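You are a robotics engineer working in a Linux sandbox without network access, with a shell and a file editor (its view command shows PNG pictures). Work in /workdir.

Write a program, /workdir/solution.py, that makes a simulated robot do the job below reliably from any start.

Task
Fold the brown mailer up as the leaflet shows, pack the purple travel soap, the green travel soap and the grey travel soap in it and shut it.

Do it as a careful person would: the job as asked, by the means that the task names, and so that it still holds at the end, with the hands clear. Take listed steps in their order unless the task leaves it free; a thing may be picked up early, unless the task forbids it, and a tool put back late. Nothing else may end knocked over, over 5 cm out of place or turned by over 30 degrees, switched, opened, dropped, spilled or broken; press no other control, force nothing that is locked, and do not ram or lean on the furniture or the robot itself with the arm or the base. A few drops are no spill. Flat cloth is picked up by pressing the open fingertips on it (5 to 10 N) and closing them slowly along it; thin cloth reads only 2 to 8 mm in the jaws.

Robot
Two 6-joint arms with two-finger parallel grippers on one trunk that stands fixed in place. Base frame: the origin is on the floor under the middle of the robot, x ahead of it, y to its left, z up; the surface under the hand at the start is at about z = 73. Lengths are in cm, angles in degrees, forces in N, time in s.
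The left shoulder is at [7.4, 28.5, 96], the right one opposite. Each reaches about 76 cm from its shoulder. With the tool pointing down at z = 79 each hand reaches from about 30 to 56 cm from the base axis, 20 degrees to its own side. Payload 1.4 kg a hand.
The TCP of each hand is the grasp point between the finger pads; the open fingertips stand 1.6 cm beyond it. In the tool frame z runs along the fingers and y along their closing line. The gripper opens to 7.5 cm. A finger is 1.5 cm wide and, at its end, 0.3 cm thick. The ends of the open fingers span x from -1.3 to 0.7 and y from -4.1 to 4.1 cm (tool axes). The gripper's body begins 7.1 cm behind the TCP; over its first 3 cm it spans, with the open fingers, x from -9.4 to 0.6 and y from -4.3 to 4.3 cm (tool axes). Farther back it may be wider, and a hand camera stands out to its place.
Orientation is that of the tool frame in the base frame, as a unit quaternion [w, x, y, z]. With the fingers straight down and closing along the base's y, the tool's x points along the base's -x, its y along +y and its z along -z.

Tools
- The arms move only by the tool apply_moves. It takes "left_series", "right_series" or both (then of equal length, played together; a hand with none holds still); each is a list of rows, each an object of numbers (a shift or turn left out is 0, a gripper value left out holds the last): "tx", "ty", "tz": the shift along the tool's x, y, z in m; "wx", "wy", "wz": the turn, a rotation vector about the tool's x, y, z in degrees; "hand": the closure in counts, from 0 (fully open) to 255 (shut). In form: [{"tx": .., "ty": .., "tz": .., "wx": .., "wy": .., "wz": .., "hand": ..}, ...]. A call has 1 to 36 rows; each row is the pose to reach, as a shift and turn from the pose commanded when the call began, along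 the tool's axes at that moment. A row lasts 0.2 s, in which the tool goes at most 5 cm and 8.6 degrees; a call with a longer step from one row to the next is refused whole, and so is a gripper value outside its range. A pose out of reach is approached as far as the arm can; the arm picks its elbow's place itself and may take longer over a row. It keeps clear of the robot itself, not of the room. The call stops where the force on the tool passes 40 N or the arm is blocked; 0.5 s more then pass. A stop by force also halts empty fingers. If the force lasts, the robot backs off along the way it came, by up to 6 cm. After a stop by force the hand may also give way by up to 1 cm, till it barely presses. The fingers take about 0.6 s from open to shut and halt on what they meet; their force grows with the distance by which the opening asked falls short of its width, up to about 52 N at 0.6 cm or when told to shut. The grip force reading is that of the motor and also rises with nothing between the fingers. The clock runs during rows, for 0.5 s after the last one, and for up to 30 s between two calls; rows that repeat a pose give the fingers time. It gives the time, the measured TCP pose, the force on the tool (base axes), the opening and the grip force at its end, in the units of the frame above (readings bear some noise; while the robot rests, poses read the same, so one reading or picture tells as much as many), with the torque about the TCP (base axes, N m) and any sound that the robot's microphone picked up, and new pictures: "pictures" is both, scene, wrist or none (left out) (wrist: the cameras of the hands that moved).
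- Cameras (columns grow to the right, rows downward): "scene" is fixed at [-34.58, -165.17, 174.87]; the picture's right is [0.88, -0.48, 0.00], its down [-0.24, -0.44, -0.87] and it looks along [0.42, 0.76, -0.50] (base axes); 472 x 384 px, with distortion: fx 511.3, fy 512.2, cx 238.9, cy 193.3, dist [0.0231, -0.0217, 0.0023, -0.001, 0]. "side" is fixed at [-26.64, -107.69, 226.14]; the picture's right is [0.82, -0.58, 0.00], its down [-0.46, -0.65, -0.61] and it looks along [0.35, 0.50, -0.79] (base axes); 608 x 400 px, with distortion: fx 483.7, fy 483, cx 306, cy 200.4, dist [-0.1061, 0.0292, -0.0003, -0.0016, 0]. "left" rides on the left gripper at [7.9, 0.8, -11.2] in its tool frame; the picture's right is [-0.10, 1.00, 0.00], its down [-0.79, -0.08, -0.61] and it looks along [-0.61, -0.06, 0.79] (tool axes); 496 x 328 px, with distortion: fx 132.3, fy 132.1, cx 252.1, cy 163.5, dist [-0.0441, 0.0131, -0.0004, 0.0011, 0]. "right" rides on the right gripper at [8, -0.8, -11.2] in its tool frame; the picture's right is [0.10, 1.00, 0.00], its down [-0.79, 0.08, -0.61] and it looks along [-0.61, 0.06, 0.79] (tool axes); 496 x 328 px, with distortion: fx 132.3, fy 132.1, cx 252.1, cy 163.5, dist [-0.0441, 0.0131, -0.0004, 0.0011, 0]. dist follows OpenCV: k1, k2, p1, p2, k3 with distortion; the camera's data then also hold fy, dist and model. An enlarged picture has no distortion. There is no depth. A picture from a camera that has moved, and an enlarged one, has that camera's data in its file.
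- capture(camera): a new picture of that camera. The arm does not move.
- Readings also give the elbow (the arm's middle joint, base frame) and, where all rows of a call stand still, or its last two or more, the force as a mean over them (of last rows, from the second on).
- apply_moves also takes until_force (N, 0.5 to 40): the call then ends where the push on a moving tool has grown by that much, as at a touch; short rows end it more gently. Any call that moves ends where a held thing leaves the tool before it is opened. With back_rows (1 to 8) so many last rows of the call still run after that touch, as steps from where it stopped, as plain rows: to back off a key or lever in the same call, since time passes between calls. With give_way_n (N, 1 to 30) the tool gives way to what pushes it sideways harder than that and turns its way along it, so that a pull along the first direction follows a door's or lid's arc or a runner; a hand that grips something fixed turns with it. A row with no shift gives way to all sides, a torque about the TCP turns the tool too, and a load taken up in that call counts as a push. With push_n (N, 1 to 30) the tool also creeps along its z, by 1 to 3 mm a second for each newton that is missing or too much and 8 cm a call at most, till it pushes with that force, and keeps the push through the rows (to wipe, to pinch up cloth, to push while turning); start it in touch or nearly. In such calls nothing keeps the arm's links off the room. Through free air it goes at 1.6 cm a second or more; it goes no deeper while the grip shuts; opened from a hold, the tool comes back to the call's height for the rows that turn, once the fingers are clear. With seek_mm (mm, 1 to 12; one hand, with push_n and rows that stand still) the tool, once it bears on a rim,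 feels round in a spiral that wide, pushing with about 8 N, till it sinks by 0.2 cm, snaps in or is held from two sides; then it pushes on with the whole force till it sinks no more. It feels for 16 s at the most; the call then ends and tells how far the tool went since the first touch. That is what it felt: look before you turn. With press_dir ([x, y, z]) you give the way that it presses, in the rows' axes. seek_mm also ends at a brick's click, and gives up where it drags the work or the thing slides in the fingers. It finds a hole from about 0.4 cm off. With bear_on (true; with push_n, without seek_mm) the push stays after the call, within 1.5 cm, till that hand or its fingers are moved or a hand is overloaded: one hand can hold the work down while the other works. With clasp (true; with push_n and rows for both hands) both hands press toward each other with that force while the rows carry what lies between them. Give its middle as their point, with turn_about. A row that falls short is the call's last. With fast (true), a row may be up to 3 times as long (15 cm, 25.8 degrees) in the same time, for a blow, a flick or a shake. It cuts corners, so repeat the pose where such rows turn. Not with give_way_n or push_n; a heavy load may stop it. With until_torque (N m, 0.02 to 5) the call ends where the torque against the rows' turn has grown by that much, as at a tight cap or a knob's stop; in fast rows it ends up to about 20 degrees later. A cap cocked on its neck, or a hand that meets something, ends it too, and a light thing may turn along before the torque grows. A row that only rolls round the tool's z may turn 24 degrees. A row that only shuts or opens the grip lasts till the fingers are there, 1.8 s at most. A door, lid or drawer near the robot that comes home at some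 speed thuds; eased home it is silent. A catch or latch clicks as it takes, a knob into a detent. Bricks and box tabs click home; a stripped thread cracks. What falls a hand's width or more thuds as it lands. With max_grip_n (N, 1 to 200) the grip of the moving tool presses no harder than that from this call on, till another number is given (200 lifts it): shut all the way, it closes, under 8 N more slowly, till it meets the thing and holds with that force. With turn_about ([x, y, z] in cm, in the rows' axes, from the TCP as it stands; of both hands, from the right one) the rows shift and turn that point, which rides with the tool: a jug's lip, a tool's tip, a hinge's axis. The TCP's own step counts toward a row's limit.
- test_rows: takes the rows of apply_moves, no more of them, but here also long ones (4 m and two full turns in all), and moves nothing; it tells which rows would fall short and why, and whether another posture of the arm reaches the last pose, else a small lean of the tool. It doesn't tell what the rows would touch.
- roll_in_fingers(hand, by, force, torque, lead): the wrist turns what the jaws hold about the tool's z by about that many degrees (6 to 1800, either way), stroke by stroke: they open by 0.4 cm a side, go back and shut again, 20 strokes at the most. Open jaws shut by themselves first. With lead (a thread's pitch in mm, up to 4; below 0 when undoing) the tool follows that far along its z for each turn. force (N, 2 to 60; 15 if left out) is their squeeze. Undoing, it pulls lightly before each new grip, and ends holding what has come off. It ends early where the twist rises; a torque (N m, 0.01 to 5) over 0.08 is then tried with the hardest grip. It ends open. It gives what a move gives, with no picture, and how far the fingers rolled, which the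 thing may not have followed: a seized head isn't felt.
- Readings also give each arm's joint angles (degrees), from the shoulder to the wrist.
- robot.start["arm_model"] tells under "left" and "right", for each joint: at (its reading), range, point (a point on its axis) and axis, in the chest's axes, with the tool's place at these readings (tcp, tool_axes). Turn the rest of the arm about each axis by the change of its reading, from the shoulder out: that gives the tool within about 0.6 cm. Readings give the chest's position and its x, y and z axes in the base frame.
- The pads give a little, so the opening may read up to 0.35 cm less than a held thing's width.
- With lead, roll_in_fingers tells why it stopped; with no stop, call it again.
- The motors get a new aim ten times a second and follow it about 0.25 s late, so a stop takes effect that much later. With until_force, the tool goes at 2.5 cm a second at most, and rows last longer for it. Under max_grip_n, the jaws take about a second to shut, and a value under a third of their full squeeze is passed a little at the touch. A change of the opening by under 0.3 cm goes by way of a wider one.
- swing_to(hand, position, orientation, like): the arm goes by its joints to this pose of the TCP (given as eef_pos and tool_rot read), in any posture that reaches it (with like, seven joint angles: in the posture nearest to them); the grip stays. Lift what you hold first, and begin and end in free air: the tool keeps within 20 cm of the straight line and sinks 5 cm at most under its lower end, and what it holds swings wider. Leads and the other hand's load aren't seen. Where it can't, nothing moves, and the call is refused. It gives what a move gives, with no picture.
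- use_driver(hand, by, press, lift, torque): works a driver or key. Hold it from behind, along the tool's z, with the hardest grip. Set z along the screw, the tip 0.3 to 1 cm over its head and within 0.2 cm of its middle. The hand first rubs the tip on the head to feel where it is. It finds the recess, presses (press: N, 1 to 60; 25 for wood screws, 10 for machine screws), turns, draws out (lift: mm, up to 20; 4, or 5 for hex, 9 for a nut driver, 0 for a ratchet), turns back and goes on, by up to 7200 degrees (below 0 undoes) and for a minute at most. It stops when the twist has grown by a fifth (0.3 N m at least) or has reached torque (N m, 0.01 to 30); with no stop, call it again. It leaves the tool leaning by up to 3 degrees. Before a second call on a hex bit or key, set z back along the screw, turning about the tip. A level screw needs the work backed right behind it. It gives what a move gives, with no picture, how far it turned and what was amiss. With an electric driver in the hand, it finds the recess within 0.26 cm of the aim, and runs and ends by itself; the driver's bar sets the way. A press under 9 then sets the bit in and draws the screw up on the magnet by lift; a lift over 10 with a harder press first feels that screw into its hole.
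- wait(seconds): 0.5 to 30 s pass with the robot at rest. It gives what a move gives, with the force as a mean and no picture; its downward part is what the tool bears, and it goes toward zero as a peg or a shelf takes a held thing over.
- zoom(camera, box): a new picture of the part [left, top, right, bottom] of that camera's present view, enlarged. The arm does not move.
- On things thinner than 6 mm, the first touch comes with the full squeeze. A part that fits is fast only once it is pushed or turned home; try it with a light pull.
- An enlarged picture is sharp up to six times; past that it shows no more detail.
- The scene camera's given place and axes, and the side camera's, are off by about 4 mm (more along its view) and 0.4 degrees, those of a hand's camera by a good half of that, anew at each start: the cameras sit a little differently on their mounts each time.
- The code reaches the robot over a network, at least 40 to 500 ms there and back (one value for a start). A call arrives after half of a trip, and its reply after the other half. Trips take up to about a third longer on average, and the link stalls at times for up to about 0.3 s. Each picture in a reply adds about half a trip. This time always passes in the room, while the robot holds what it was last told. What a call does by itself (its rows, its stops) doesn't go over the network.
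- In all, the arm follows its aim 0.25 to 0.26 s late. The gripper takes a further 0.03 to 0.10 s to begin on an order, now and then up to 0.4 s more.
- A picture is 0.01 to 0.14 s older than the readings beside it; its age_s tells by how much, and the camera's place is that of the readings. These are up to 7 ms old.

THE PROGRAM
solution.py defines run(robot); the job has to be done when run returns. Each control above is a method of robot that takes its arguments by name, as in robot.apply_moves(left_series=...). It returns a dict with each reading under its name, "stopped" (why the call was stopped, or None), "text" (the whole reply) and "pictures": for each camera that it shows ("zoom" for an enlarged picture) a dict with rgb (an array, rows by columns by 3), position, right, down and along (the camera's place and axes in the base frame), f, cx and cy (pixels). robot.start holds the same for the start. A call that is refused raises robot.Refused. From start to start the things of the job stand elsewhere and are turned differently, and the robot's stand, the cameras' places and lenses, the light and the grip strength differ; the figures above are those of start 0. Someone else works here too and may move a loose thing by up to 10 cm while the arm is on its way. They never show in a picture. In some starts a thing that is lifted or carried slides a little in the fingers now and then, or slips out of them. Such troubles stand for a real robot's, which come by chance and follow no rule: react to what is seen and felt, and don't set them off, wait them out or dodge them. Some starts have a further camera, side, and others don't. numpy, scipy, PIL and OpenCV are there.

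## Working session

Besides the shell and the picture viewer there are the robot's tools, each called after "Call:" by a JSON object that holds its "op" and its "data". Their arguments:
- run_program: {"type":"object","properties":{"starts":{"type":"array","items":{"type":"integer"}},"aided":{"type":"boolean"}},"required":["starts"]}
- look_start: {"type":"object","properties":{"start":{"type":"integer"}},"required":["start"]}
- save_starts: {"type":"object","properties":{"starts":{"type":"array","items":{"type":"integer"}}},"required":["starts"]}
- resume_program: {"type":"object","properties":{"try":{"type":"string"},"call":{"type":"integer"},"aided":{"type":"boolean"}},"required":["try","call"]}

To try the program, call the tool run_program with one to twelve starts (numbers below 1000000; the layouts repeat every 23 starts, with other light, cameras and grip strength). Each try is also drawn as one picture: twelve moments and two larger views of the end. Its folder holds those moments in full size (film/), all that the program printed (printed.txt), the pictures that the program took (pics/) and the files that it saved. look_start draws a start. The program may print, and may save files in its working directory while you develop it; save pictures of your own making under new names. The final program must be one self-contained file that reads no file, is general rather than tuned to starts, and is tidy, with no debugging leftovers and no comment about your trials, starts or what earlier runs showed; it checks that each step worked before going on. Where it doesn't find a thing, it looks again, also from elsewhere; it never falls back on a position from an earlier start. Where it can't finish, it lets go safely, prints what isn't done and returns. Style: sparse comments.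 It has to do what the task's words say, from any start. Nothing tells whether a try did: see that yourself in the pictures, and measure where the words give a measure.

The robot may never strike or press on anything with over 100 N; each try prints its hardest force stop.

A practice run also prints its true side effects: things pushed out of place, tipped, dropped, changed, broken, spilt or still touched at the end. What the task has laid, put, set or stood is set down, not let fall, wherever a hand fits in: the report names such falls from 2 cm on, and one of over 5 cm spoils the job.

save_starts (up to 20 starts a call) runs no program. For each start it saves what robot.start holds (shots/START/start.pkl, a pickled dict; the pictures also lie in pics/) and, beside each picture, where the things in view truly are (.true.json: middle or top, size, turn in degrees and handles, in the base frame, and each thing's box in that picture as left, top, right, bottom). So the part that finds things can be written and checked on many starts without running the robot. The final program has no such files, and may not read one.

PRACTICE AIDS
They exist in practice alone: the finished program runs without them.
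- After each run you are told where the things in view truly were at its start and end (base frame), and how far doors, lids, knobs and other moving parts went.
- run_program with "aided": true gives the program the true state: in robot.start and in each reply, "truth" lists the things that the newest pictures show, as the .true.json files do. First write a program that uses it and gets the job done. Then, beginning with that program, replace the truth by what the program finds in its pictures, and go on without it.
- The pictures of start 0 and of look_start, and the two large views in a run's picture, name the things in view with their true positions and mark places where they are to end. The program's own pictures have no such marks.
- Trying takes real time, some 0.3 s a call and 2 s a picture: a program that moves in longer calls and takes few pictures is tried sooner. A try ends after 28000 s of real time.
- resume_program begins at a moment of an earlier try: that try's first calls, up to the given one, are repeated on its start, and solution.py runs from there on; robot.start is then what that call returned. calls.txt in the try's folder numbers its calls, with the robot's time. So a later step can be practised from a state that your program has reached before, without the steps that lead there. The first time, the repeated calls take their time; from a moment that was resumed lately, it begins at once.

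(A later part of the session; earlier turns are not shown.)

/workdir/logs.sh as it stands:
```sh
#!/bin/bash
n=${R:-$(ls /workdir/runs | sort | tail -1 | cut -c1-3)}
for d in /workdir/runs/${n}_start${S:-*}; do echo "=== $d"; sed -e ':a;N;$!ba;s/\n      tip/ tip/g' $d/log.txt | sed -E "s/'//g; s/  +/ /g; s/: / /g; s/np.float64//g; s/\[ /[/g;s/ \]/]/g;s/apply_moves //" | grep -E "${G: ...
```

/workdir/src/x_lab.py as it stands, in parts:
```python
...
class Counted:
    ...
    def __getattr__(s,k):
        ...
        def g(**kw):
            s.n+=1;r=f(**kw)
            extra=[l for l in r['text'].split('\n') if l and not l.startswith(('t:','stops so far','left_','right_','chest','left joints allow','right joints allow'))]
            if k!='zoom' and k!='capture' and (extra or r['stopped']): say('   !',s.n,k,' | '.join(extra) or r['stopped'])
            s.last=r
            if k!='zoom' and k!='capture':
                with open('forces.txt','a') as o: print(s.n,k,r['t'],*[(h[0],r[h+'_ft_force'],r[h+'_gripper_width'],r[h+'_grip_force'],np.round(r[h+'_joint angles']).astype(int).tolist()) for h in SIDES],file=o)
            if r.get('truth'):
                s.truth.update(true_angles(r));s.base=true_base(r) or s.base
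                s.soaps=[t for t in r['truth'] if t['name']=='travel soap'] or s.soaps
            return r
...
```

Call:
{"op": "run_program", "data": {"starts": [0,6,12,21], "aided": true}}

```text
start 0: the program ran to its end; ended at 204 s after 102 calls; force stops 0; side effects: none; picture: runs/093_start0/film.png
truly, at the start (base frame, cm): brown mailer middle [37.0, -14.1, 73.1], turned -120.0 degrees; travel soap middle [26.4, 22.5, 73.9], turned 124.0 degrees; brown mailer inside top [37.3, -14.3, 73.3], turned -120.0 degrees; travel soap middle [52.2, 17.6, 73.9], turned -81.0 degrees; travel soap middle [30.6, -50.7, 73.9], turned 1.0 degrees; brown mailer left front ear middle [35.5, 1.1, 73.1], turned to -0.0 degrees (shut 90.0, open 0.0); brown mailer front wall middle [29.2, -9.5, 73.1], turned to -0.0 degrees (shut 90.0, open 0.0); brown mailer right outer wall middle [29.9, -26.1, 73.1], turned to -0.0 degrees (shut 90.0, open 0.0); brown mailer right wall top middle [27.9, -29.6, 73.1], turned to 0.0 degrees (shut 90.0, open 0.0); brown mailer left outer wall middle [44.0, -2.0, 73.1], turned to -0.0 degrees (shut 90.0, open 0.0); brown mailer right front ear middle [23.0, -20.3, 73.1], turned to -0.0 degrees (shut 90.0, open 0.0); brown mailer right back ear middle [38.4, -29.2, 73.1], turned to 0.0 degrees (shut 90.0, open 0.0); brown mailer right inner wall middle [25.9, -33.0, 73.1], turned to 0.0 degrees (shut 90.0, open 0.0); brown mailer left wall top middle [46.0, 1.5, 73.1], turned to 0.0 degrees (shut 90.0, open 0.0); brown mailer left inner wall middle [48.0, 4.9, 73.1], turned to 0.0 degrees (shut 90.0, open 0.0); brown mailer back wall middle [44.8, -18.6, 73.1], turned to -0.0 degrees (shut 90.0, open 0.0)
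truly, at the end (base frame, cm): brown mailer middle [36.6, 7.0, 73.2], turned -166.0 degrees; travel soap middle [36.4, 46.9, 73.9], turned 124.0 degrees; brown mailer inside top [36.7, 6.6, 73.3], turned -166.0 degrees; travel soap middle [56.0, 34.9, 73.9], turned -80.0 degrees; travel soap middle [30.6, -50.7, 73.9], turned 1.0 degrees; brown mailer front wall middle [34.4, 15.7, 73.2], turned to -0.0 degrees (shut 90.0, open 0.0); brown mailer right front ear middle [22.4, 12.6, 73.2], turned to 0.1 degrees (shut 90.0, open 0.0); brown mailer left front ear middle [46.5, 18.6, 73.2], turned to 0.2 degrees (shut 90.0, open 0.0); brown mailer right outer wall middle [23.0, 3.6, 73.2], turned to 0.0 degrees (shut 90.0, open 0.0); brown mailer right wall top middle [19.1, 2.7, 73.2], turned to -0.0 degrees (shut 90.0, open 0.0); brown mailer back wall middle [38.8, -1.8, 73.2], turned to -0.0 degrees (shut 90.0, open 0.0); brown mailer right back ear middle [26.7, -4.6, 73.2], turned to 0.2 degrees (shut 90.0, open 0.0); brown mailer right inner wall middle [15.3, 1.7, 73.1], turned to 0.0 degrees (shut 90.0, open 0.0); brown mailer left outer wall middle [50.2, 10.4, 73.2], turned to 0.0 degrees (shut 90.0, open 0.0); brown mailer left wall top middle [54.0, 11.3, 73.2], turned to -0.0 degrees (shut 90.0, open 0.0); brown mailer left back ear middle [50.7, 1.3, 73.2], turned to 0.1 degrees (shut 90.0, open 0.0)
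truly, parts that move: brown mailer left front ear turns from 90 (shut) to 0 (open) degrees: -0 at the start, -0 to 0.2 on the way, 0.2 at the end; brown mailer front wall turns from 90 (shut) to 0 (open) degrees: -0 at the start, -0 to -0 on the way, -0 at the end; brown mailer right outer wall turns from 90 (shut) to 0 (open) degrees: -0 at the start, -0 to -0 on the way, 0 at the end; brown mailer right wall top turns from 90 (shut) to 0 (open) degrees: 0 at the start, 0 to 0 on the way, -0 at the end; brown mailer left outer wall turns from 90 (shut) to 0 (open) degrees: -0 at the start, -0 to 0.1 on the way, 0 at the end; brown mailer right front ear turns from 90 (shut) to 0 (open) degrees: -0 at the start, -0 to 0.1 on the way, 0.1 at the end; brown mailer right back ear turns from 90 (shut) to 0 (open) degrees: 0 at the start, 0 to 0.2 on the way, 0.2 at the end; brown mailer right inner wall turns from 90 (shut) to 0 (open) degrees: 0 at the start, 0 to 0 on the way, 0 at the end

start 6: the program ran to its end; ended at 449 s after 324 calls; force stops 0; side effects: none; picture: runs/093_start6/film.png
truly, at the start (base frame, cm): brown mailer middle [31.8, -6.9, 73.1], turned -60.0 degrees; travel soap middle [32.8, 30.8, 73.9], turned -119.0 degrees; brown mailer inside top [32.2, -6.7, 73.3], turned -60.0 degrees; travel soap middle [57.7, 23.6, 73.9], turned 84.0 degrees; travel soap middle [32.2, -39.4, 73.9], turned -110.0 degrees; brown mailer left wall top middle [22.9, 8.7, 73.1], turned to 0.0 degrees (shut 90.0, open 0.0); brown mailer left outer wall middle [24.9, 5.2, 73.1], turned to -0.0 degrees (shut 90.0, open 0.0); brown mailer left inner wall middle [21.0, 12.1, 73.1], turned to 0.0 degrees (shut 90.0, open 0.0); brown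 mailer left back ear middle [33.4, 8.2, 73.1], turned to 0.0 degrees (shut 90.0, open 0.0); brown mailer right front ear middle [30.3, -22.1, 73.1], turned to -0.0 degrees (shut 90.0, open 0.0); brown mailer front wall middle [24.0, -11.4, 73.1], turned to -0.0 degrees (shut 90.0, open 0.0); brown mailer right outer wall middle [38.8, -19.1, 73.1], turned to -0.0 degrees (shut 90.0, open 0.0); brown mailer left front ear middle [17.9, -0.6, 73.1], turned to -0.0 degrees (shut 90.0, open 0.0); brown mailer right wall top middle [40.8, -22.5, 73.1], turned to 0.0 degrees (shut 90.0, open 0.0); brown mailer left lid wing middle [41.4, 12.3, 73.1], turned to 0.0 degrees (shut 90.0, open 0.0); brown mailer right inner wall middle [42.7, -26.0, 73.1], turned to 0.0 degrees (shut 90.0, open 0.0)
truly, at the end (base frame, cm): brown mailer middle [41.0, 5.4, 73.2], turned -162.0 degrees; travel soap middle [32.8, 46.1, 73.9], turned -119.0 degrees; brown mailer inside top [41.1, 5.0, 73.3], turned -162.0 degrees; travel soap middle [57.0, 36.0, 73.9], turned 84.0 degrees; travel soap middle [32.8, -46.8, 73.9], turned -111.0 degrees; brown mailer front wall middle [38.2, 14.0, 73.2], turned to 0.1 degrees (shut 90.0, open 0.0); brown mailer right front ear middle [26.4, 10.1, 73.2], turned to 0.1 degrees (shut 90.0, open 0.0); brown mailer left front ear middle [50.0, 17.7, 73.2], turned to 0.1 degrees (shut 90.0, open 0.0); brown mailer right outer wall middle [27.7, 1.1, 73.2], turned to 0.1 degrees (shut 90.0, open 0.0); brown mailer right wall top middle [23.9, -0.1, 73.2], turned to -0.1 degrees (shut 90.0, open 0.0); brown mailer left outer wall middle [54.3, 9.7, 73.2], turned to 0.0 degrees (shut 90.0, open 0.0); brown mailer right inner wall middle [20.1, -1.3, 73.2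], turned to -0.1 degrees (shut 90.0, open 0.0); brown mailer left wall top middle [58.1, 10.9, 73.2], turned to 0.0 degrees (shut 90.0, open 0.0); brown mailer back wall middle [43.8, -3.2, 73.1], turned to 0.0 degrees (shut 90.0, open 0.0); brown mailer right back ear middle [31.9, -6.9, 73.2], turned to 0.2 degrees (shut 90.0, open 0.0); brown mailer left inner wall middle [61.8, 12.1, 73.2], turned to -0.1 degrees (shut 90.0, open 0.0)
truly, parts that move: brown mailer left wall top turns from 90 (shut) to 0 (open) degrees: 0 at the start, 0 to 0.2 on the way, 0 at the end; brown mailer left outer wall turns from 90 (shut) to 0 (open) degrees: -0 at the start, -0 to 0.1 on the way, 0 at the end; brown mailer left inner wall turns from 90 (shut) to 0 (open) degrees: 0 at the start, -0.1 to 0 on the way, -0.1 at the end; brown mailer left back ear turns from 90 (shut) to 0 (open) degrees: 0 at the start, 0 to 0.1 on the way, 0.1 at the end; brown mailer right front ear turns from 90 (shut) to 0 (open) degrees: -0 at the start, -0 to 0.1 on the way, 0.1 at the end; brown mailer front wall turns from 90 (shut) to 0 (open) degrees: -0 at the start, -0 to 0.1 on the way, 0.1 at the end; brown mailer right outer wall turns from 90 (shut) to 0 (open) degrees: -0 at the start, -0 to 0.2 on the way, 0.1 at the end; brown mailer left front ear turns from 90 (shut) to 0 (open) degrees: -0 at the start, -0 to 0.1 on the way, 0.1 at the end

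start 12: the program ran to its end; ended at 310 s after 171 calls; force stops 0; side effects: none; picture: runs/093_start12/film.png
truly, at the start (base frame, cm): brown mailer middle [31.4, -3.3, 73.1], turned -85.0 degrees; travel soap middle [35.5, 29.4, 73.9], turned -77.0 degrees; brown mailer inside top [31.8, -3.3, 73.3], turned -85.0 degrees; travel soap middle [56.3, 36.0, 73.9], turned -108.0 degrees; travel soap middle [31.0, -41.8, 73.9], turned 31.0 degrees; brown mailer left inner wall middle [29.6, 18.5, 73.1], turned to 0.0 degrees (shut 90.0, open 0.0); brown mailer left wall top middle [29.9, 14.6, 73.1], turned to 0.0 degrees (shut 90.0, open 0.0); brown mailer left outer wall middle [30.2, 10.6, 73.1], turned to -0.0 degrees (shut 90.0, open 0.0); brown mailer left back ear middle [39.2, 9.8, 73.1], turned to 0.0 degrees (shut 90.0, open 0.0); brown mailer left lid wing middle [48.2, 10.1, 73.1], turned to 0.0 degrees (shut 90.0, open 0.0); brown mailer left front ear middle [21.5, 8.3, 73.1], turned to -0.0 degrees (shut 90.0, open 0.0); brown mailer right front ear middle [23.6, -16.4, 73.1], turned to -0.0 degrees (shut 90.0, open 0.0); brown mailer front wall middle [22.4, -4.1, 73.1], turned to -0.0 degrees (shut 90.0, open 0.0); brown mailer right outer wall middle [32.6, -17.3, 73.1], turned to -0.0 degrees (shut 90.0, open 0.0); brown mailer right wall top middle [32.9, -21.2, 73.1], turned to 0.0 degrees (shut 90.0, open 0.0); brown mailer back wall middle [40.4, -2.5, 73.1], turned to -0.0 degrees (shut 90.0, open 0.0)
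truly, at the end (base frame, cm): brown mailer middle [46.2, -11.2, 73.7], turned -165.0 degrees; travel soap middle [35.8, 46.7, 73.9], turned -76.0 degrees; brown mailer inside top [46.3, -11.6, 73.8], turned -165.0 degrees; travel soap middle [56.3, 36.0, 73.9], turned -108.0 degrees; travel soap middle [31.6, -46.9, 73.9], turned 31.0 degrees; brown mailer right lid wing middle [39.2, -31.5, 73.2], turned to 0.6 degrees (shut 90.0, open 0.0); brown mailer right back ear middle [36.5, -22.9, 73.2], turned to 0.4 degrees (shut 90.0, open 0.0); brown mailer right wall top middle [28.8, -15.8, 73.7], turned to 0.0 degrees (shut 90.0, open 0.0); brown mailer right outer wall middle [32.7, -14.7, 73.7], turned to 0.2 degrees (shut 90.0, open 0.0); brown mailer right inner wall middle [25.0, -16.8, 73.7], turned to 0.0 degrees (shut 90.0, open 0.0); brown mailer lid middle [50.8, -28.5, 73.2], turned to 0.1 degrees (shut 90.0, open 0.0); brown mailer right front ear middle [32.8, -8.8, 77.7], turned to -13.5 degrees (shut 90.0, open 0.0); brown mailer back wall middle [48.5, -19.9, 73.2], turned to 5.2 degrees (shut 90.0, open 0.0); brown mailer tuck flap middle [53.0, -36.7, 73.2], turned to 1.0 degrees (shut 90.0, open 0.0); brown mailer front wall middle [44.9, -6.2, 77.8], turned to 88.9 degrees (shut 90.0, open 0.0); brown mailer left lid wing middle [62.3, -25.4, 73.2], turned to 1.2 degrees (shut 90.0, open 0.0)
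truly, parts that move: brown mailer left inner wall turns from 90 (shut) to 0 (open) degrees: 0 at the start, 0 to 0.1 on the way, 0 at the end; brown mailer left wall top turns from 90 (shut) to 0 (open) degrees: 0 at the start, 0 to 0.7 on the way, 0.1 at the end; brown mailer left outer wall turns from 90 (shut) to 0 (open) degrees: -0 at the start, -0 to 14.6 on the way, -0 at the end; brown mailer left back ear turns from 90 (shut) to 0 (open) degrees: 0 at the start, 0 to 12.9 on the way, 1.2 at the end; brown mailer left lid wing turns from 90 (shut) to 0 (open) degrees: 0 at the start, 0 to 1.2 on the way, 1.2 at the end; brown mailer left front ear turns from 90 (shut) to 0 (open) degrees: -0 at the start, -27.8 to 0.1 on the way, -13.5 at the end; brown mailer right front ear turns from 90 (shut) to 0 (open) degrees: -0 at the start, -27.8 to 0.5 on the way, -13.5 at the end; brown mailer front wall turns from 90 (shut) to 0 (open) degrees: -0 at the start, -0 to 148.4 on the way, 88.9 at the end

start 21: the program ran to its end; ended at 1362 s after 730 calls; force stops 0; side effects: none; picture: runs/093_start21/film.png
truly, at the start (base frame, cm): brown mailer middle [51.0, -18.3, 73.1], turned 60.0 degrees; travel soap middle [30.8, 16.0, 73.9], turned 2.0 degrees; brown mailer inside top [50.7, -18.1, 73.3], turned 60.0 degrees; travel soap middle [43.7, 22.2, 73.9], turned 20.0 degrees; travel soap middle [32.6, -41.5, 73.9], turned 131.0 degrees; brown mailer right lid wing middle [41.4, 0.8, 73.1], turned to 0.0 degrees (shut 90.0, open 0.0); brown mailer tuck flap middle [28.0, -5.3, 73.1], turned to -0.0 degrees (shut 90.0, open 0.0); brown mailer left lid wing middle [29.6, -19.9, 73.1], turned to 0.0 degrees (shut 90.0, open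 0.0); brown mailer left back ear middle [37.2, -24.7, 73.1], turned to 0.0 degrees (shut 90.0, open 0.0); brown mailer lid middle [35.4, -9.5, 73.1], turned to -0.0 degrees (shut 90.0, open 0.0); brown mailer right back ear middle [49.4, -3.2, 73.1], turned to 0.0 degrees (shut 90.0, open 0.0); brown mailer left outer wall middle [44.1, -30.5, 73.1], turned to -0.0 degrees (shut 90.0, open 0.0); brown mailer left wall top middle [42.2, -34.0, 73.1], turned to 0.0 degrees (shut 90.0, open 0.0); brown mailer back wall middle [43.2, -13.9, 73.1], turned to -0.0 degrees (shut 90.0, open 0.0); brown mailer left inner wall middle [40.2, -37.4, 73.1], turned to 0.0 degrees (shut 90.0, open 0.0); brown mailer left front ear middle [52.7, -33.5, 73.1], turned to -0.0 degrees (shut 90.0, open 0.0)
truly, at the end (base frame, cm): brown mailer middle [57.2, 7.2, 73.1], turned -117.0 degrees; travel soap middle [56.4, 7.0, 74.2], turned -116.0 degrees; travel soap middle [56.8, 7.0, 77.8], turned -115.0 degrees; brown mailer tuck flap middle [51.4, 10.1, 86.0], turned to 43.7 degrees (shut 90.0, open 0.0); brown mailer front wall middle [52.5, 9.6, 76.8], turned to 90.8 degrees (shut 90.0, open 0.0); brown mailer left lid wing middle [60.7, 15.1, 81.3], turned to 102.6 degrees (shut 90.0, open 0.0); brown mailer left wall top middle [61.7, 16.1, 80.4], turned to 90.6 degrees (shut 90.0, open 0.0); brown mailer left inner wall middle [61.6, 15.8, 76.9], turned to 88.8 degrees (shut 90.0, open 0.0); brown mailer left outer wall middle [61.9, 16.4, 76.8], turned to 89.6 degrees (shut 90.0, open 0.0); brown mailer lid middle [58.1, 6.7, 83.5], turned to 53.9 degrees (shut 90.0, open 0.0); brown mailer right wall top middle [52.7, -1.8, 80.5], turned to 89.8 degrees (shut 90.0, open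 0.0); brown mailer right lid wing middle [52.9, -0.5, 81.3], turned to 99.2 degrees (shut 90.0, open 0.0); brown mailer right outer wall middle [52.6, -2.1, 76.8], turned to 89.6 degrees (shut 90.0, open 0.0); brown mailer right back ear middle [55.4, -3.1, 76.6], turned to 89.5 degrees (shut 90.0, open 0.0); brown mailer back wall middle [62.0, 4.8, 76.8], turned to 90.9 degrees (shut 90.0, open 0.0)
truly, parts that move: brown mailer right lid wing turns from 90 (shut) to 0 (open) degrees: 0 at the start, -0.2 to 167.9 on the way, 99.2 at the end; brown mailer tuck flap turns from 90 (shut) to 0 (open) degrees: -0 at the start, -6 to 94.9 on the way, 43.7 at the end; brown mailer left lid wing turns from 90 (shut) to 0 (open) degrees: 0 at the start, 0 to 172 on the way, 102.6 at the end; brown mailer left back ear turns from 90 (shut) to 0 (open) degrees: 0 at the start, -10.9 to 151.7 on the way, 89.5 at the end; brown mailer lid turns from 90 (shut) to 0 (open) degrees: -0 at the start, -20.3 to 86.9 on the way, 53.9 at the end; brown mailer right back ear turns from 90 (shut) to 0 (open) degrees: 0 at the start, -10.9 to 144.1 on the way, 89.5 at the end; brown mailer left outer wall turns from 90 (shut) to 0 (open) degrees: -0 at the start, -0.1 to 90.3 on the way, 89.6 at the end; brown mailer left wall top turns from 90 (shut) to 0 (open) degrees: 0 at the start, 0 to 92.4 on the way, 90.6 at the end
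```

```bash
cd /workdir; G='TROU|DONE|GIVEN|next|!' N=60 C=170 ./logs.sh
```

```text
=== /workdir/runs/093_start0
== next survey 0 t 0.0
== next lay_out 11 t 15.4
== next start_front 56 t 106.3
 ! 59 right hand out of reach, approached as far as the arm can row 23 (row 23 the arm would meet the robots body; short by 1.7 cm and 1.0 degrees)
TROUBLE start_front 59 the right arm was stopped on its way [start_front, insist, <lambda>, lift_front, pry, travel]
 ! 73 right hand out of reach, approached as far as the arm can row 24 (row 24 the arm would meet the robots body; short by 2.0 cm and 1.0 degrees)
TROUBLE start_front 73 the right arm was stopped on its way [start_front, insist, <lambda>, lift_front, pry, travel]
 ! 87 right hand out of reach, approached as far as the arm can row 24 (row 24 the arm would meet the robots body; short by 2.0 cm and 1.0 degrees)
TROUBLE start_front 87 the right arm was stopped on its way [start_front, insist, <lambda>, lift_front, pry, travel]
 ! 101 right hand out of reach, approached as far as the arm can row 24 (row 24 the arm would meet the robots body; short by 1.9 cm and 1.0 degrees)
TROUBLE start_front 101 the right arm was stopped on its way [start_front, insist, <lambda>, lift_front, pry, travel]
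GIVEN UP
=== /workdir/runs/093_start12
== next survey 0 t 0.0
== next lay_out 10 t 15.3
== next start_front 58 t 113.0
 ! 87 right hand out of reach, approached as far as the arm can row 1 (row 1 the arm would meet the robots body; short by 1.1 cm and 2.0 degrees)
 ! 88 right hand out of reach, approached as far as the arm can row 1 (row 1 the arm would meet the robots body; short by 2.0 cm and 0.0 degrees)
== next raise_back 92 t 174.3
TROUBLE raise_back 130 the mailer does not look as it should [raise_back, insist, measure, look2, look, look]
TROUBLE raise_back 144 the mailer does not look as it should [recover, measure, look2, look, look]
TROUBLE raise_back 157 the mailer does not look as it should [recover, measure, look2, look, look]
TROUBLE raise_back 170 the mailer does not look as it should [recover, measure, look2, look, look]
GIVEN UP
=== /workdir/runs/093_start21
== next survey 0 t 0.0
== next lay_out 11 t 15.7
== next start_front 143 t 255.4
== next raise_back 179 t 322.4
== next raise_front 213 t 405.8
== next ears_left 256 t 497.5
== next ears_right 290 t 559.5
== next outer_right 319 t 613.7
== next outer_left 336 t 644.3
== next lock_sides 362 t 690.1
 ! 389 heard click, click
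 ! 405 heard click, click
== next pack_soaps 419 t 795.1
== next fold_wings 474 t 912.5
TROUBLE fold_wings 558 the fold "wingL" springs back too far [fold_wings, insist]
== next fold_tuck 569 t 1081.8
== next shut 581 t 1103.5
TROUBLE shut 654 the fold "lid" springs back too far [shut, insist]
 ! 702 stopped in row 5 (right hand) the arm was blocked (hand on something outside); the commanded pose is now the measured one
 ! 703 stopped in row 16 (right hand) the arm was blocked (hand on something outside); the commanded pose is now the measured one
TROUBLE shut 703 stopped in row 16 (right hand) the arm was blocked (hand on something outside); the commanded pose is now the measured one [shut, insist, lead_down, shut
TROUBLE shut 719 the right hand cannot reach its place [shut, insist, lead_down, shut_lid, travel, route]
TROUBLE shut 729 the right hand cannot reach its place [shut, insist, lead_down, shut_lid, travel, route]
GIVEN UP
=== /workdir/runs/093_start6
TROUBLE start_front 245 the left arm was stopped on its way [start_front, insist, <lambda>, lift_front, travel]
 ! 247 head pan, tilt [-2.1, 63.3]
 ! 248 head pan, tilt [-2.1, 63.3]
 ! 249 swing_to head pan, tilt [-2.1, 63.3]
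 ! 250 left hand out of reach, approached as far as the arm can row 9 (row 9 the arm would meet the other arm; short by 0.4 cm and 3.0 degrees) | head pan, tilt [-2.1, 63
 ! 251 swing_to head pan, tilt [-2.1, 63.3]
 ! 252 head pan, tilt [-2.1, 63.3]
 ! 253 swing_to head pan, tilt [-2.1, 63.3]
 ! 254 head pan, tilt [-2.1, 63.3]
 ! 258 head pan, tilt [-2.1, 63.3]
 ! 259 head pan, tilt [-2.1, 63.3]
 ! 262 head pan, tilt [-2.1, 63.3]
 ! 263 head pan, tilt [-2.1, 63.3]
 ! 264 head pan, tilt [-2.1, 63.3]
 ! 265 head pan, tilt [-2.1, 63.3]
 ! 266 right hand out of reach, approached as far as the arm can row 4 (row 4 the arm would meet the robots body; short by 0.5 cm and 1.0 degrees) | head pan, tilt [-2.1,
 ! 267 right hand out of reach, approached as far as the arm can row 1 (row 1 the arm would meet the robots body; short by 0.4 cm and 0.0 degrees) | head pan, tilt [-2.1,
 ! 268 head pan, tilt [-2.1, 63.3]
 ! 269 head pan, tilt [-2.1, 63.3]
 ! 270 head pan, tilt [-2.1, 63.3]
 ! 271 head pan, tilt [-2.1, 63.3]
 ! 272 head pan, tilt [-2.1, 63.3]
 ! 276 swing_to head pan, tilt [-2.1, 63.3]
 ! 277 head pan, tilt [-2.1, 63.3]
 ! 278 swing_to head pan, tilt [-2.1, 63.3]
 ! 279 head pan, tilt [-2.1, 63.3]
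 ! 282 head pan, tilt [-2.1, 63.3]
 ! 283 head pan, tilt [-2.1, 63.3]
 ! 284 head pan, tilt [-2.1, 63.3]
 ! 285 head pan, tilt [-2.1, 63.3]
 ! 286 right hand out of reach, approached as far as the arm can row 7 (row 7 the arm would meet the robots body; short by 0.5 cm and 1.0 degrees) | head pan, tilt [-2.1,
 ! 287 right hand out of reach, approached as far as the arm can row 1 (row 1 the arm would meet the robots body; short by 0.4 cm and 0.0 degrees) | head pan, tilt [-2.1,
 ! 288 head pan, tilt [-2.1, 63.3]
 ! 289 head pan, tilt [-2.1, 63.3]
 ! 290 right hand out of reach, approached as far as the arm can row 1 (row 1 the arm would meet the robots body; short by 0.6 cm and 2.0 degrees) | head pan, tilt [-2.1,
 ! 291 head pan, tilt [-2.1, 63.3]
 ! 292 head pan, tilt [-2.1, 63.3]
 ! 296 swing_to head pan, tilt [-2.1, 63.3]
 ! 297 head pan, tilt [-2.1, 63.3]
 ! 298 swing_to head pan, tilt [-2.1, 63.3]
 ! 299 head pan, tilt [-2.1, 63.3]
 ! 302 head pan, tilt [-2.1, 63.3]
 ! 303 head pan, tilt [-2.1, 63.3]
 ! 304 head pan, tilt [-2.1, 63.3]
 ! 305 head pan, tilt [-2.1, 63.3]
 ! 306 right hand out of reach, approached as far as the arm can row 7 (row 7 the arm would meet the robots body; short by 0.6 cm and 1.0 degrees) | head pan, tilt [-2.1,
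 ! 307 head pan, tilt [-2.1, 63.3]
 ! 308 head pan, tilt [-2.1, 63.3]
 ! 309 head pan, tilt [-2.1, 63.3]
 ! 310 right hand out of reach, approached as far as the arm can row 1 (row 1 the arm would meet the robots body; short by 0.7 cm and 2.0 degrees) | head pan, tilt [-2.1,
 ! 311 head pan, tilt [-2.1, 63.3]
 ! 312 right hand out of reach, approached as far as the arm can row 4 (row 4 the arm would meet the other arm; short by 1.3 cm and 2.0 degrees) | head pan, tilt [-2.1, 6
TROUBLE start_front 315 the fold "front" springs back too far [start_front, insist]
 ! 317 head pan, tilt [-2.1, 63.3]
 ! 318 head pan, tilt [-2.1, 63.3]
 ! 319 right hand out of reach, approached as far as the arm can row 1 (row 1 the arm is stretched; short by 0.9 cm and 1.0 degrees) | head pan, tilt [-2.1, 63.3]
 ! 320 right hand out of reach, approached as far as the arm can row 4 (row 4 the arm is stretched; short by 1.0 cm and 3.0 degrees) | head pan, tilt [-2.1, 63.3]
 ! 322 head pan, tilt [-2.1, 63.3]
TROUBLE start_front 323 no clear way for the right hand [recover, park_both, park, raise_hand, travel, route]
GIVEN UP
```

```bash
cd /workdir; sed -i "s/'chest','left joints allow'/'chest','head pan','left joints allow'/" src/x_lab.py; sed -i 's/ | head pan.*$//; /^ *! [0-9]* [a-z_]* head pan/d' runs/093_start6/log.txt; S=12 N=70 C=150 G='look|next|!' ./logs.sh | sed -n '1,16p'; S=6 N=200 C=170 G='look|next|!|TROU' ./logs.sh | head -50; cat runs/093_start12/forces.txt | tr -d "',"| sed 's/apply_moves//' | awk '$1>=92 && $1<=130' | cut -c1-170 | head -24
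```

```text
=== /workdir/runs/093_start12
== next survey 0 t 0.0
== next lay_out 10 t 15.3
 look 27 [31. -3.3] -85 true ([31.4, -3.3], -85.0) 0.92 front 0/0 back 0/0
 look 35 [35.4 6.9] -133 true ([35.7, 6.7], -133.0) 0.92 front 0/? back 0/0
 look 40 [35.4 6.8] -133 true ([35.7, 6.7], -133.0) 0.91 front 1/0 back 0/0
 look 50 [38.8 8.2] -165 true ([39.2, 8.0], -165.0) 0.92 front 0/0 back 0/0
== next start_front 58 t 113.0
 look 62 [39. 8.1] -165 true ([39.2, 8.0], -165.0) 0.92 front 0/0 back 0/0
 ! 87 right hand out of reach, approached as far as the arm can row 1 (row 1 the arm would meet the robots body; short by 1.1 cm and 2.0 degrees)
 ! 88 right hand out of reach, approached as far as the arm can row 1 (row 1 the arm would meet the robots body; short by 2.0 cm and 0.0 degrees)
 look 88 [38.8 8.5] -165 true ([39.0, 8.3], -165.0) 0.75 front 39/38 back 0/0
== next raise_back 92 t 174.3
TROUBLE raise_back 130 the mailer does not look as it should [raise_back, insist, measure, look2, look, look]
TROUBLE raise_back 144 the mailer does not look as it should [recover, measure, look2, look, look]
TROUBLE raise_back 157 the mailer does not look as it should [recover, measure, look2, look, look]
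=== /workdir/runs/093_start6
== next survey 0 t 0.0
== next lay_out 11 t 15.3
 look 43 [30.6 -6.9] -60 true ([31.8, -6.9], -60.0) 0.90 front 0/0 back -1/?
 look 51 [33.8 6.1] -109 true ([35.1, 6.1], -109.0) 0.95 front 1/0 back -1/?
 ! 55 left hand out of reach, approached as far as the arm can row 4 (row 4 the arm would meet the other arm; short by 2.4 cm and 3.0 degrees)
TROUBLE lay_out 55 the left arm was stopped on its way [lay_out, drag_into_place, drag_blank, travel]
 look 64 [33.9 6.2] -109 true ([35.1, 6.1], -109.0) 0.95 front 1/0 back -1/?
 look 69 [33.8 6.2] -109 true ([35.1, 6.1], -109.0) 0.91 front 1/0 back -1/0
 look 76 [39.2 7.9] -160 true ([40.3, 7.9], -159.0) 0.94 front 1/0 back -1/0
 look 81 [39.2 7.9] -160 true ([40.3, 7.9], -159.0) 0.96 front 1/0 back -1/0
 look 91 [39.2 7.9] -160 true ([40.3, 7.9], -160.0) 0.95 front 1/0 back -1/0
 look 96 [39.2 7.9] -160 true ([40.3, 7.9], -160.0) 0.95 front 1/0 back -1/0
 look 106 [39.1 7.8] -161 true ([40.2, 7.8], -161.0) 0.94 front 1/0 back -1/0
 look 111 [39.1 7.8] -161 true ([40.2, 7.8], -161.0) 0.95 front 0/0 back -1/0
 look 121 [39. 7.8] -162 true ([40.1, 7.8], -161.0) 0.94 front 0/0 back -1/0
 look 126 [39. 7.8] -162 true ([40.1, 7.8], -161.0) 0.95 front 0/0 back -1/0
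 look 136 [39. 7.8] -162 true ([40.1, 7.8], -162.0) 0.94 front 0/0 back -1/0
 look 141 [39. 7.8] -162 true ([40.1, 7.8], -162.0) 0.95 front 0/0 back -1/0
 look 151 [39. 7.8] -162 true ([40.1, 7.8], -162.0) 0.94 front 0/0 back -1/0
 look 156 [39. 7.7] -162 true ([40.1, 7.8], -162.0) 0.95 front 0/0 back -1/0
 look 166 [38.9 7.8] -163 true ([40.0, 7.8], -163.0) 0.94 front 0/0 back -1/0
 look 171 [38.9 7.7] -163 true ([40.0, 7.8], -163.0) 0.94 front 0/0 back -1/0
 look 181 [38.9 7.7] -163 true ([40.0, 7.7], -163.0) 0.94 front 0/0 back -1/0
== next start_front 189 t 275.8
 ! 192 right hand out of reach, approached as far as the arm can row 23 (row 23 the arm would meet the robots body; short by 0.4 cm and 0.0 degrees)
TROUBLE start_front 192 the right arm was stopped on its way [start_front, insist, <lambda>, lift_front, pry, travel]
 ! 197 right hand out of reach, approached as far as the arm can row 1 (row 1 the arm would meet the robots body; short by 0.5 cm and 0.0 degrees)
 look 201 [39. 7.8] -163 true ([40.0, 7.7], -163.0) 0.96 front 1/0 back 0/?
 look 207 [39. 7.8] -163 true ([40.0, 7.7], -163.0) 0.91 front 0/0 back 0/0
 ! 214 right hand out of reach, approached as far as the arm can row 3 (row 3 the arm would meet the robots body; short by 0.7 cm and 1.0 degrees)
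 ! 218 right hand out of reach, approached as far as the arm can row 1 (row 1 the arm would meet the robots body; short by 0.5 cm and 1.0 degrees)
 ! 220 right hand out of reach, approached as far as the arm can row 3 (row 3 the arm would meet the other arm; short by 1.8 cm and 2.0 degrees)
 look 220 [39. 7.8] -163 true ([40.0, 7.7], -163.0) 0.93 front 0/0 back 0/0
 look 227 [39.1 7.7] -163 true ([40.0, 7.7], -163.0) 0.92 front 0/0 back 0/0
 ! 234 right hand out of reach, approached as far as the arm can row 3 (row 3 the arm would meet the robots body; short by 0.5 cm and 1.0 degrees)
 ! 235 right hand out of reach, approached as far as the arm can row 1 (row 1 the arm would meet the robots body; short by 0.3 cm and 0.0 degrees)
 ! 238 right hand out of reach, approached as far as the arm can row 1 (row 1 the arm would meet the robots body; short by 0.4 cm and 1.0 degrees)
 look 240 [39.2 7.2] -163 true ([40.3, 7.2], -163.0) 0.93 front 0/0 back 0/0
 ! 245 left hand out of reach, approached as far as the arm can row 1 (row 1 the arm would meet the other arm; short by 0.6 cm and 1.0 degrees)
TROUBLE start_front 245 the left arm was stopped on its way [start_front, insist, <lambda>, lift_front, travel]
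 ! 250 left hand out of reach, approached as far as the arm can row 9 (row 9 the arm would meet the other arm; short by 0.4 cm and 3.0 degrees)
 look 254 [39.2 7.2] -163 true ([40.3, 7.2], -163.0) 0.95 front 1/0 back 0/0
 look 259 [39.2 7.3] -163 true ([40.3, 7.2], -163.0) 0.92 front 0/0 back 0/0
 ! 266 right hand out of reach, approached as far as the arm can row 4 (row 4 the arm would meet the robots body; short by 0.5 cm and 1.0 degrees)
 ! 267 right hand out of reach, approached as far as the arm can row 1 (row 1 the arm would meet the robots body; short by 0.4 cm and 0.0 degrees)
 look 272 [39.5 6.8] -164 true ([40.6, 6.8], -163.0) 0.93 front 0/0 back 0/0
 look 279 [39.7 6.8] -164 true ([40.6, 6.8], -163.0) 0.91 front 0/0 back 0/0
 ! 286 right hand out of reach, approached as far as the arm can row 7 (row 7 the arm would meet the robots body; short by 0.5 cm and 1.0 degrees)
 ! 287 right hand out of reach, approached as far as the arm can row 1 (row 1 the arm would meet the robots body; short by 0.4 cm and 0.0 degrees)
93 swing_to 177.8 (l [-1.4 -1.1 1.7] 4.96 0.0 [-17 49 0 109 32 23 -13]) (r [-1.0 -1.3 4.7] 7.51 0.1 [63 52 0 84 16 106 43])
94  179.3 (l [-0.2 0.5 0.3] 4.96 0.0 [-17 49 0 109 32 23 -13]) (r [-0.5 -0.9 7.9] 0.22 58.1 [63 50 0 83 16 108 42])
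95  186.6 (l [-0.5 -0.6 0.8] 4.96 0.2 [-17 49 0 109 32 23 -14]) (r [-2.7 -0.4 6.8] 0.22 58.0 [-18 58 0 98 26 12 -12])
96 swing_to 187.6 (l [0.1 0.7 -0.9] 4.96 0.0 [-17 49 0 109 32 23 -13]) (r [-0.3 1.6 5.0] 0.22 58.1 [-18 58 0 98 25 12 -12])
97  188.7 (l [0.4 0.5 -0.2] 0.0 40.9 [-17 49 0 109 32 23 -13]) (r [-0.6 1.0 4.8] 0.22 58.1 [-18 58 0 98 25 12 -12])
98  194.2 (l [2.2 0.3 -0.9] 0.0 40.8 [19 15 0 125 24 72 -49]) (r [-1.9 1.4 3.9] 0.22 58.0 [-18 58 0 98 25 12 -12])
99  195.7 (l [-0.5 -0.7 0.6] 0.0 41.6 [19 20 0 128 14 72 -49]) (r [0.4 1.2 4.0] 0.22 57.9 [-18 58 0 98 25 12 -12])
100  200.7 (l [-3.2 0.5 5.6] 0.0 40.4 [17 26 0 133 7 72 -52]) (r [-0.4 1.0 4.2] 0.22 57.8 [-18 58 0 98 25 12 -12])
101  204.4 (l [-1.0 -0.2 5.6] 0.0 40.6 [17 26 0 133 7 72 -52]) (r [-1.2 -2.9 5.2] 0.22 58.0 [7 57 0 122 -58 28 50])
102  207.6 (l [0.1 0.6 -0.4] 0.0 41.4 [20 16 0 127 21 72 -50]) (r [0.7 -2.7 4.8] 0.22 58.2 [7 57 0 122 -58 28 50])
103  210.9 (l [-2.0 0.2 0.8] 0.0 40.9 [12 28 0 126 6 57 31]) (r [1.0 -2.4 4.3] 0.22 57.4 [7 57 0 122 -58 28 50])
104  212.2 (l [1.4 -0.3 -1.0] 0.0 40.9 [15 33 0 125 0 58 34]) (r [1.3 -2.5 4.3] 0.22 57.9 [7 57 0 122 -58 28 50])
105  217.2 (l [0.9 -1.4 15.5] 0.0 40.9 [15 39 0 125 -6 59 34]) (r [0.7 -1.4 4.4] 0.22 58.2 [7 57 0 122 -58 28 50])
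106  219.1 (l [-1.0 1.7 14.8] 0.0 40.8 [15 40 0 125 -6 59 34]) (r [-0.1 -1.7 0.3] 0.22 57.5 [16 56 0 124 -66 33 61])
107  220.0 (l [-1.2 0.1 16.3] 0.0 40.5 [15 40 0 125 -6 59 34]) (r [1.2 -0.2 0.2] 0.22 57.7 [18 54 0 124 -64 35 61])
108  220.9 (l [-0.7 0.4 15.3] 0.0 40.8 [15 40 0 125 -6 59 34]) (r [0.8 -2.0 0.2] 0.22 57.6 [19 53 0 125 -62 38 62])
109  222.2 (l [0.3 1.7 14.7] 0.0 41.3 [15 40 0 125 -6 59 34]) (r [0.6 -1.6 -1.3] 0.22 57.9 [21 51 0 125 -61 40 63])
110  223.3 (l [-0.4 2.7 15.0] 0.0 40.8 [15 40 0 125 -5 59 34]) (r [0.1 -1.7 -1.5] 0.22 57.5 [24 51 0 125 -60 42 63])
111  224.6 (l [-0.2 3.0 14.4] 0.0 41.1 [15 40 0 125 -6 59 34]) (r [-0.9 -1.1 0.3] 0.22 57.9 [27 48 0 124 -51 44 61])
112  225.9 (l [-0.3 0.2 14.7] 0.0 40.7 [15 40 0 125 -5 59 34]) (r [-0.9 -0.9 0.3] 0.22 58.3 [29 44 0 120 -39 50 58])
113  227.1 (l [-0.4 0.4 14.0] 0.0 40.2 [15 40 0 124 -5 59 34]) (r [-2.7 -2.0 3.4] 0.22 57.8 [32 43 0 116 -27 55 56])
114  228.2 (l [0.6 1.6 15.4] 0.0 41.2 [15 40 0 124 -5 59 34]) (r [-1.1 -1.6 4.8] 0.22 58.1 [35 43 0 111 -19 60 55])
115  229.3 (l [-0.9 2.7 12.8] 0.0 40.8 [15 40 0 125 -5 59 35]) (r [-5.4 -11.6 13.4] 0.26 57.6 [36 43 0 106 -10 62 53])
116  230.3 (l [-0.7 4.2 15.1] 0.0 40.5 [15 40 0 124 -6 59 35]) (r [-3.0 -10.0 11.6] 0.26 58.3 [36 43 0 105 -9 62 52])
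```

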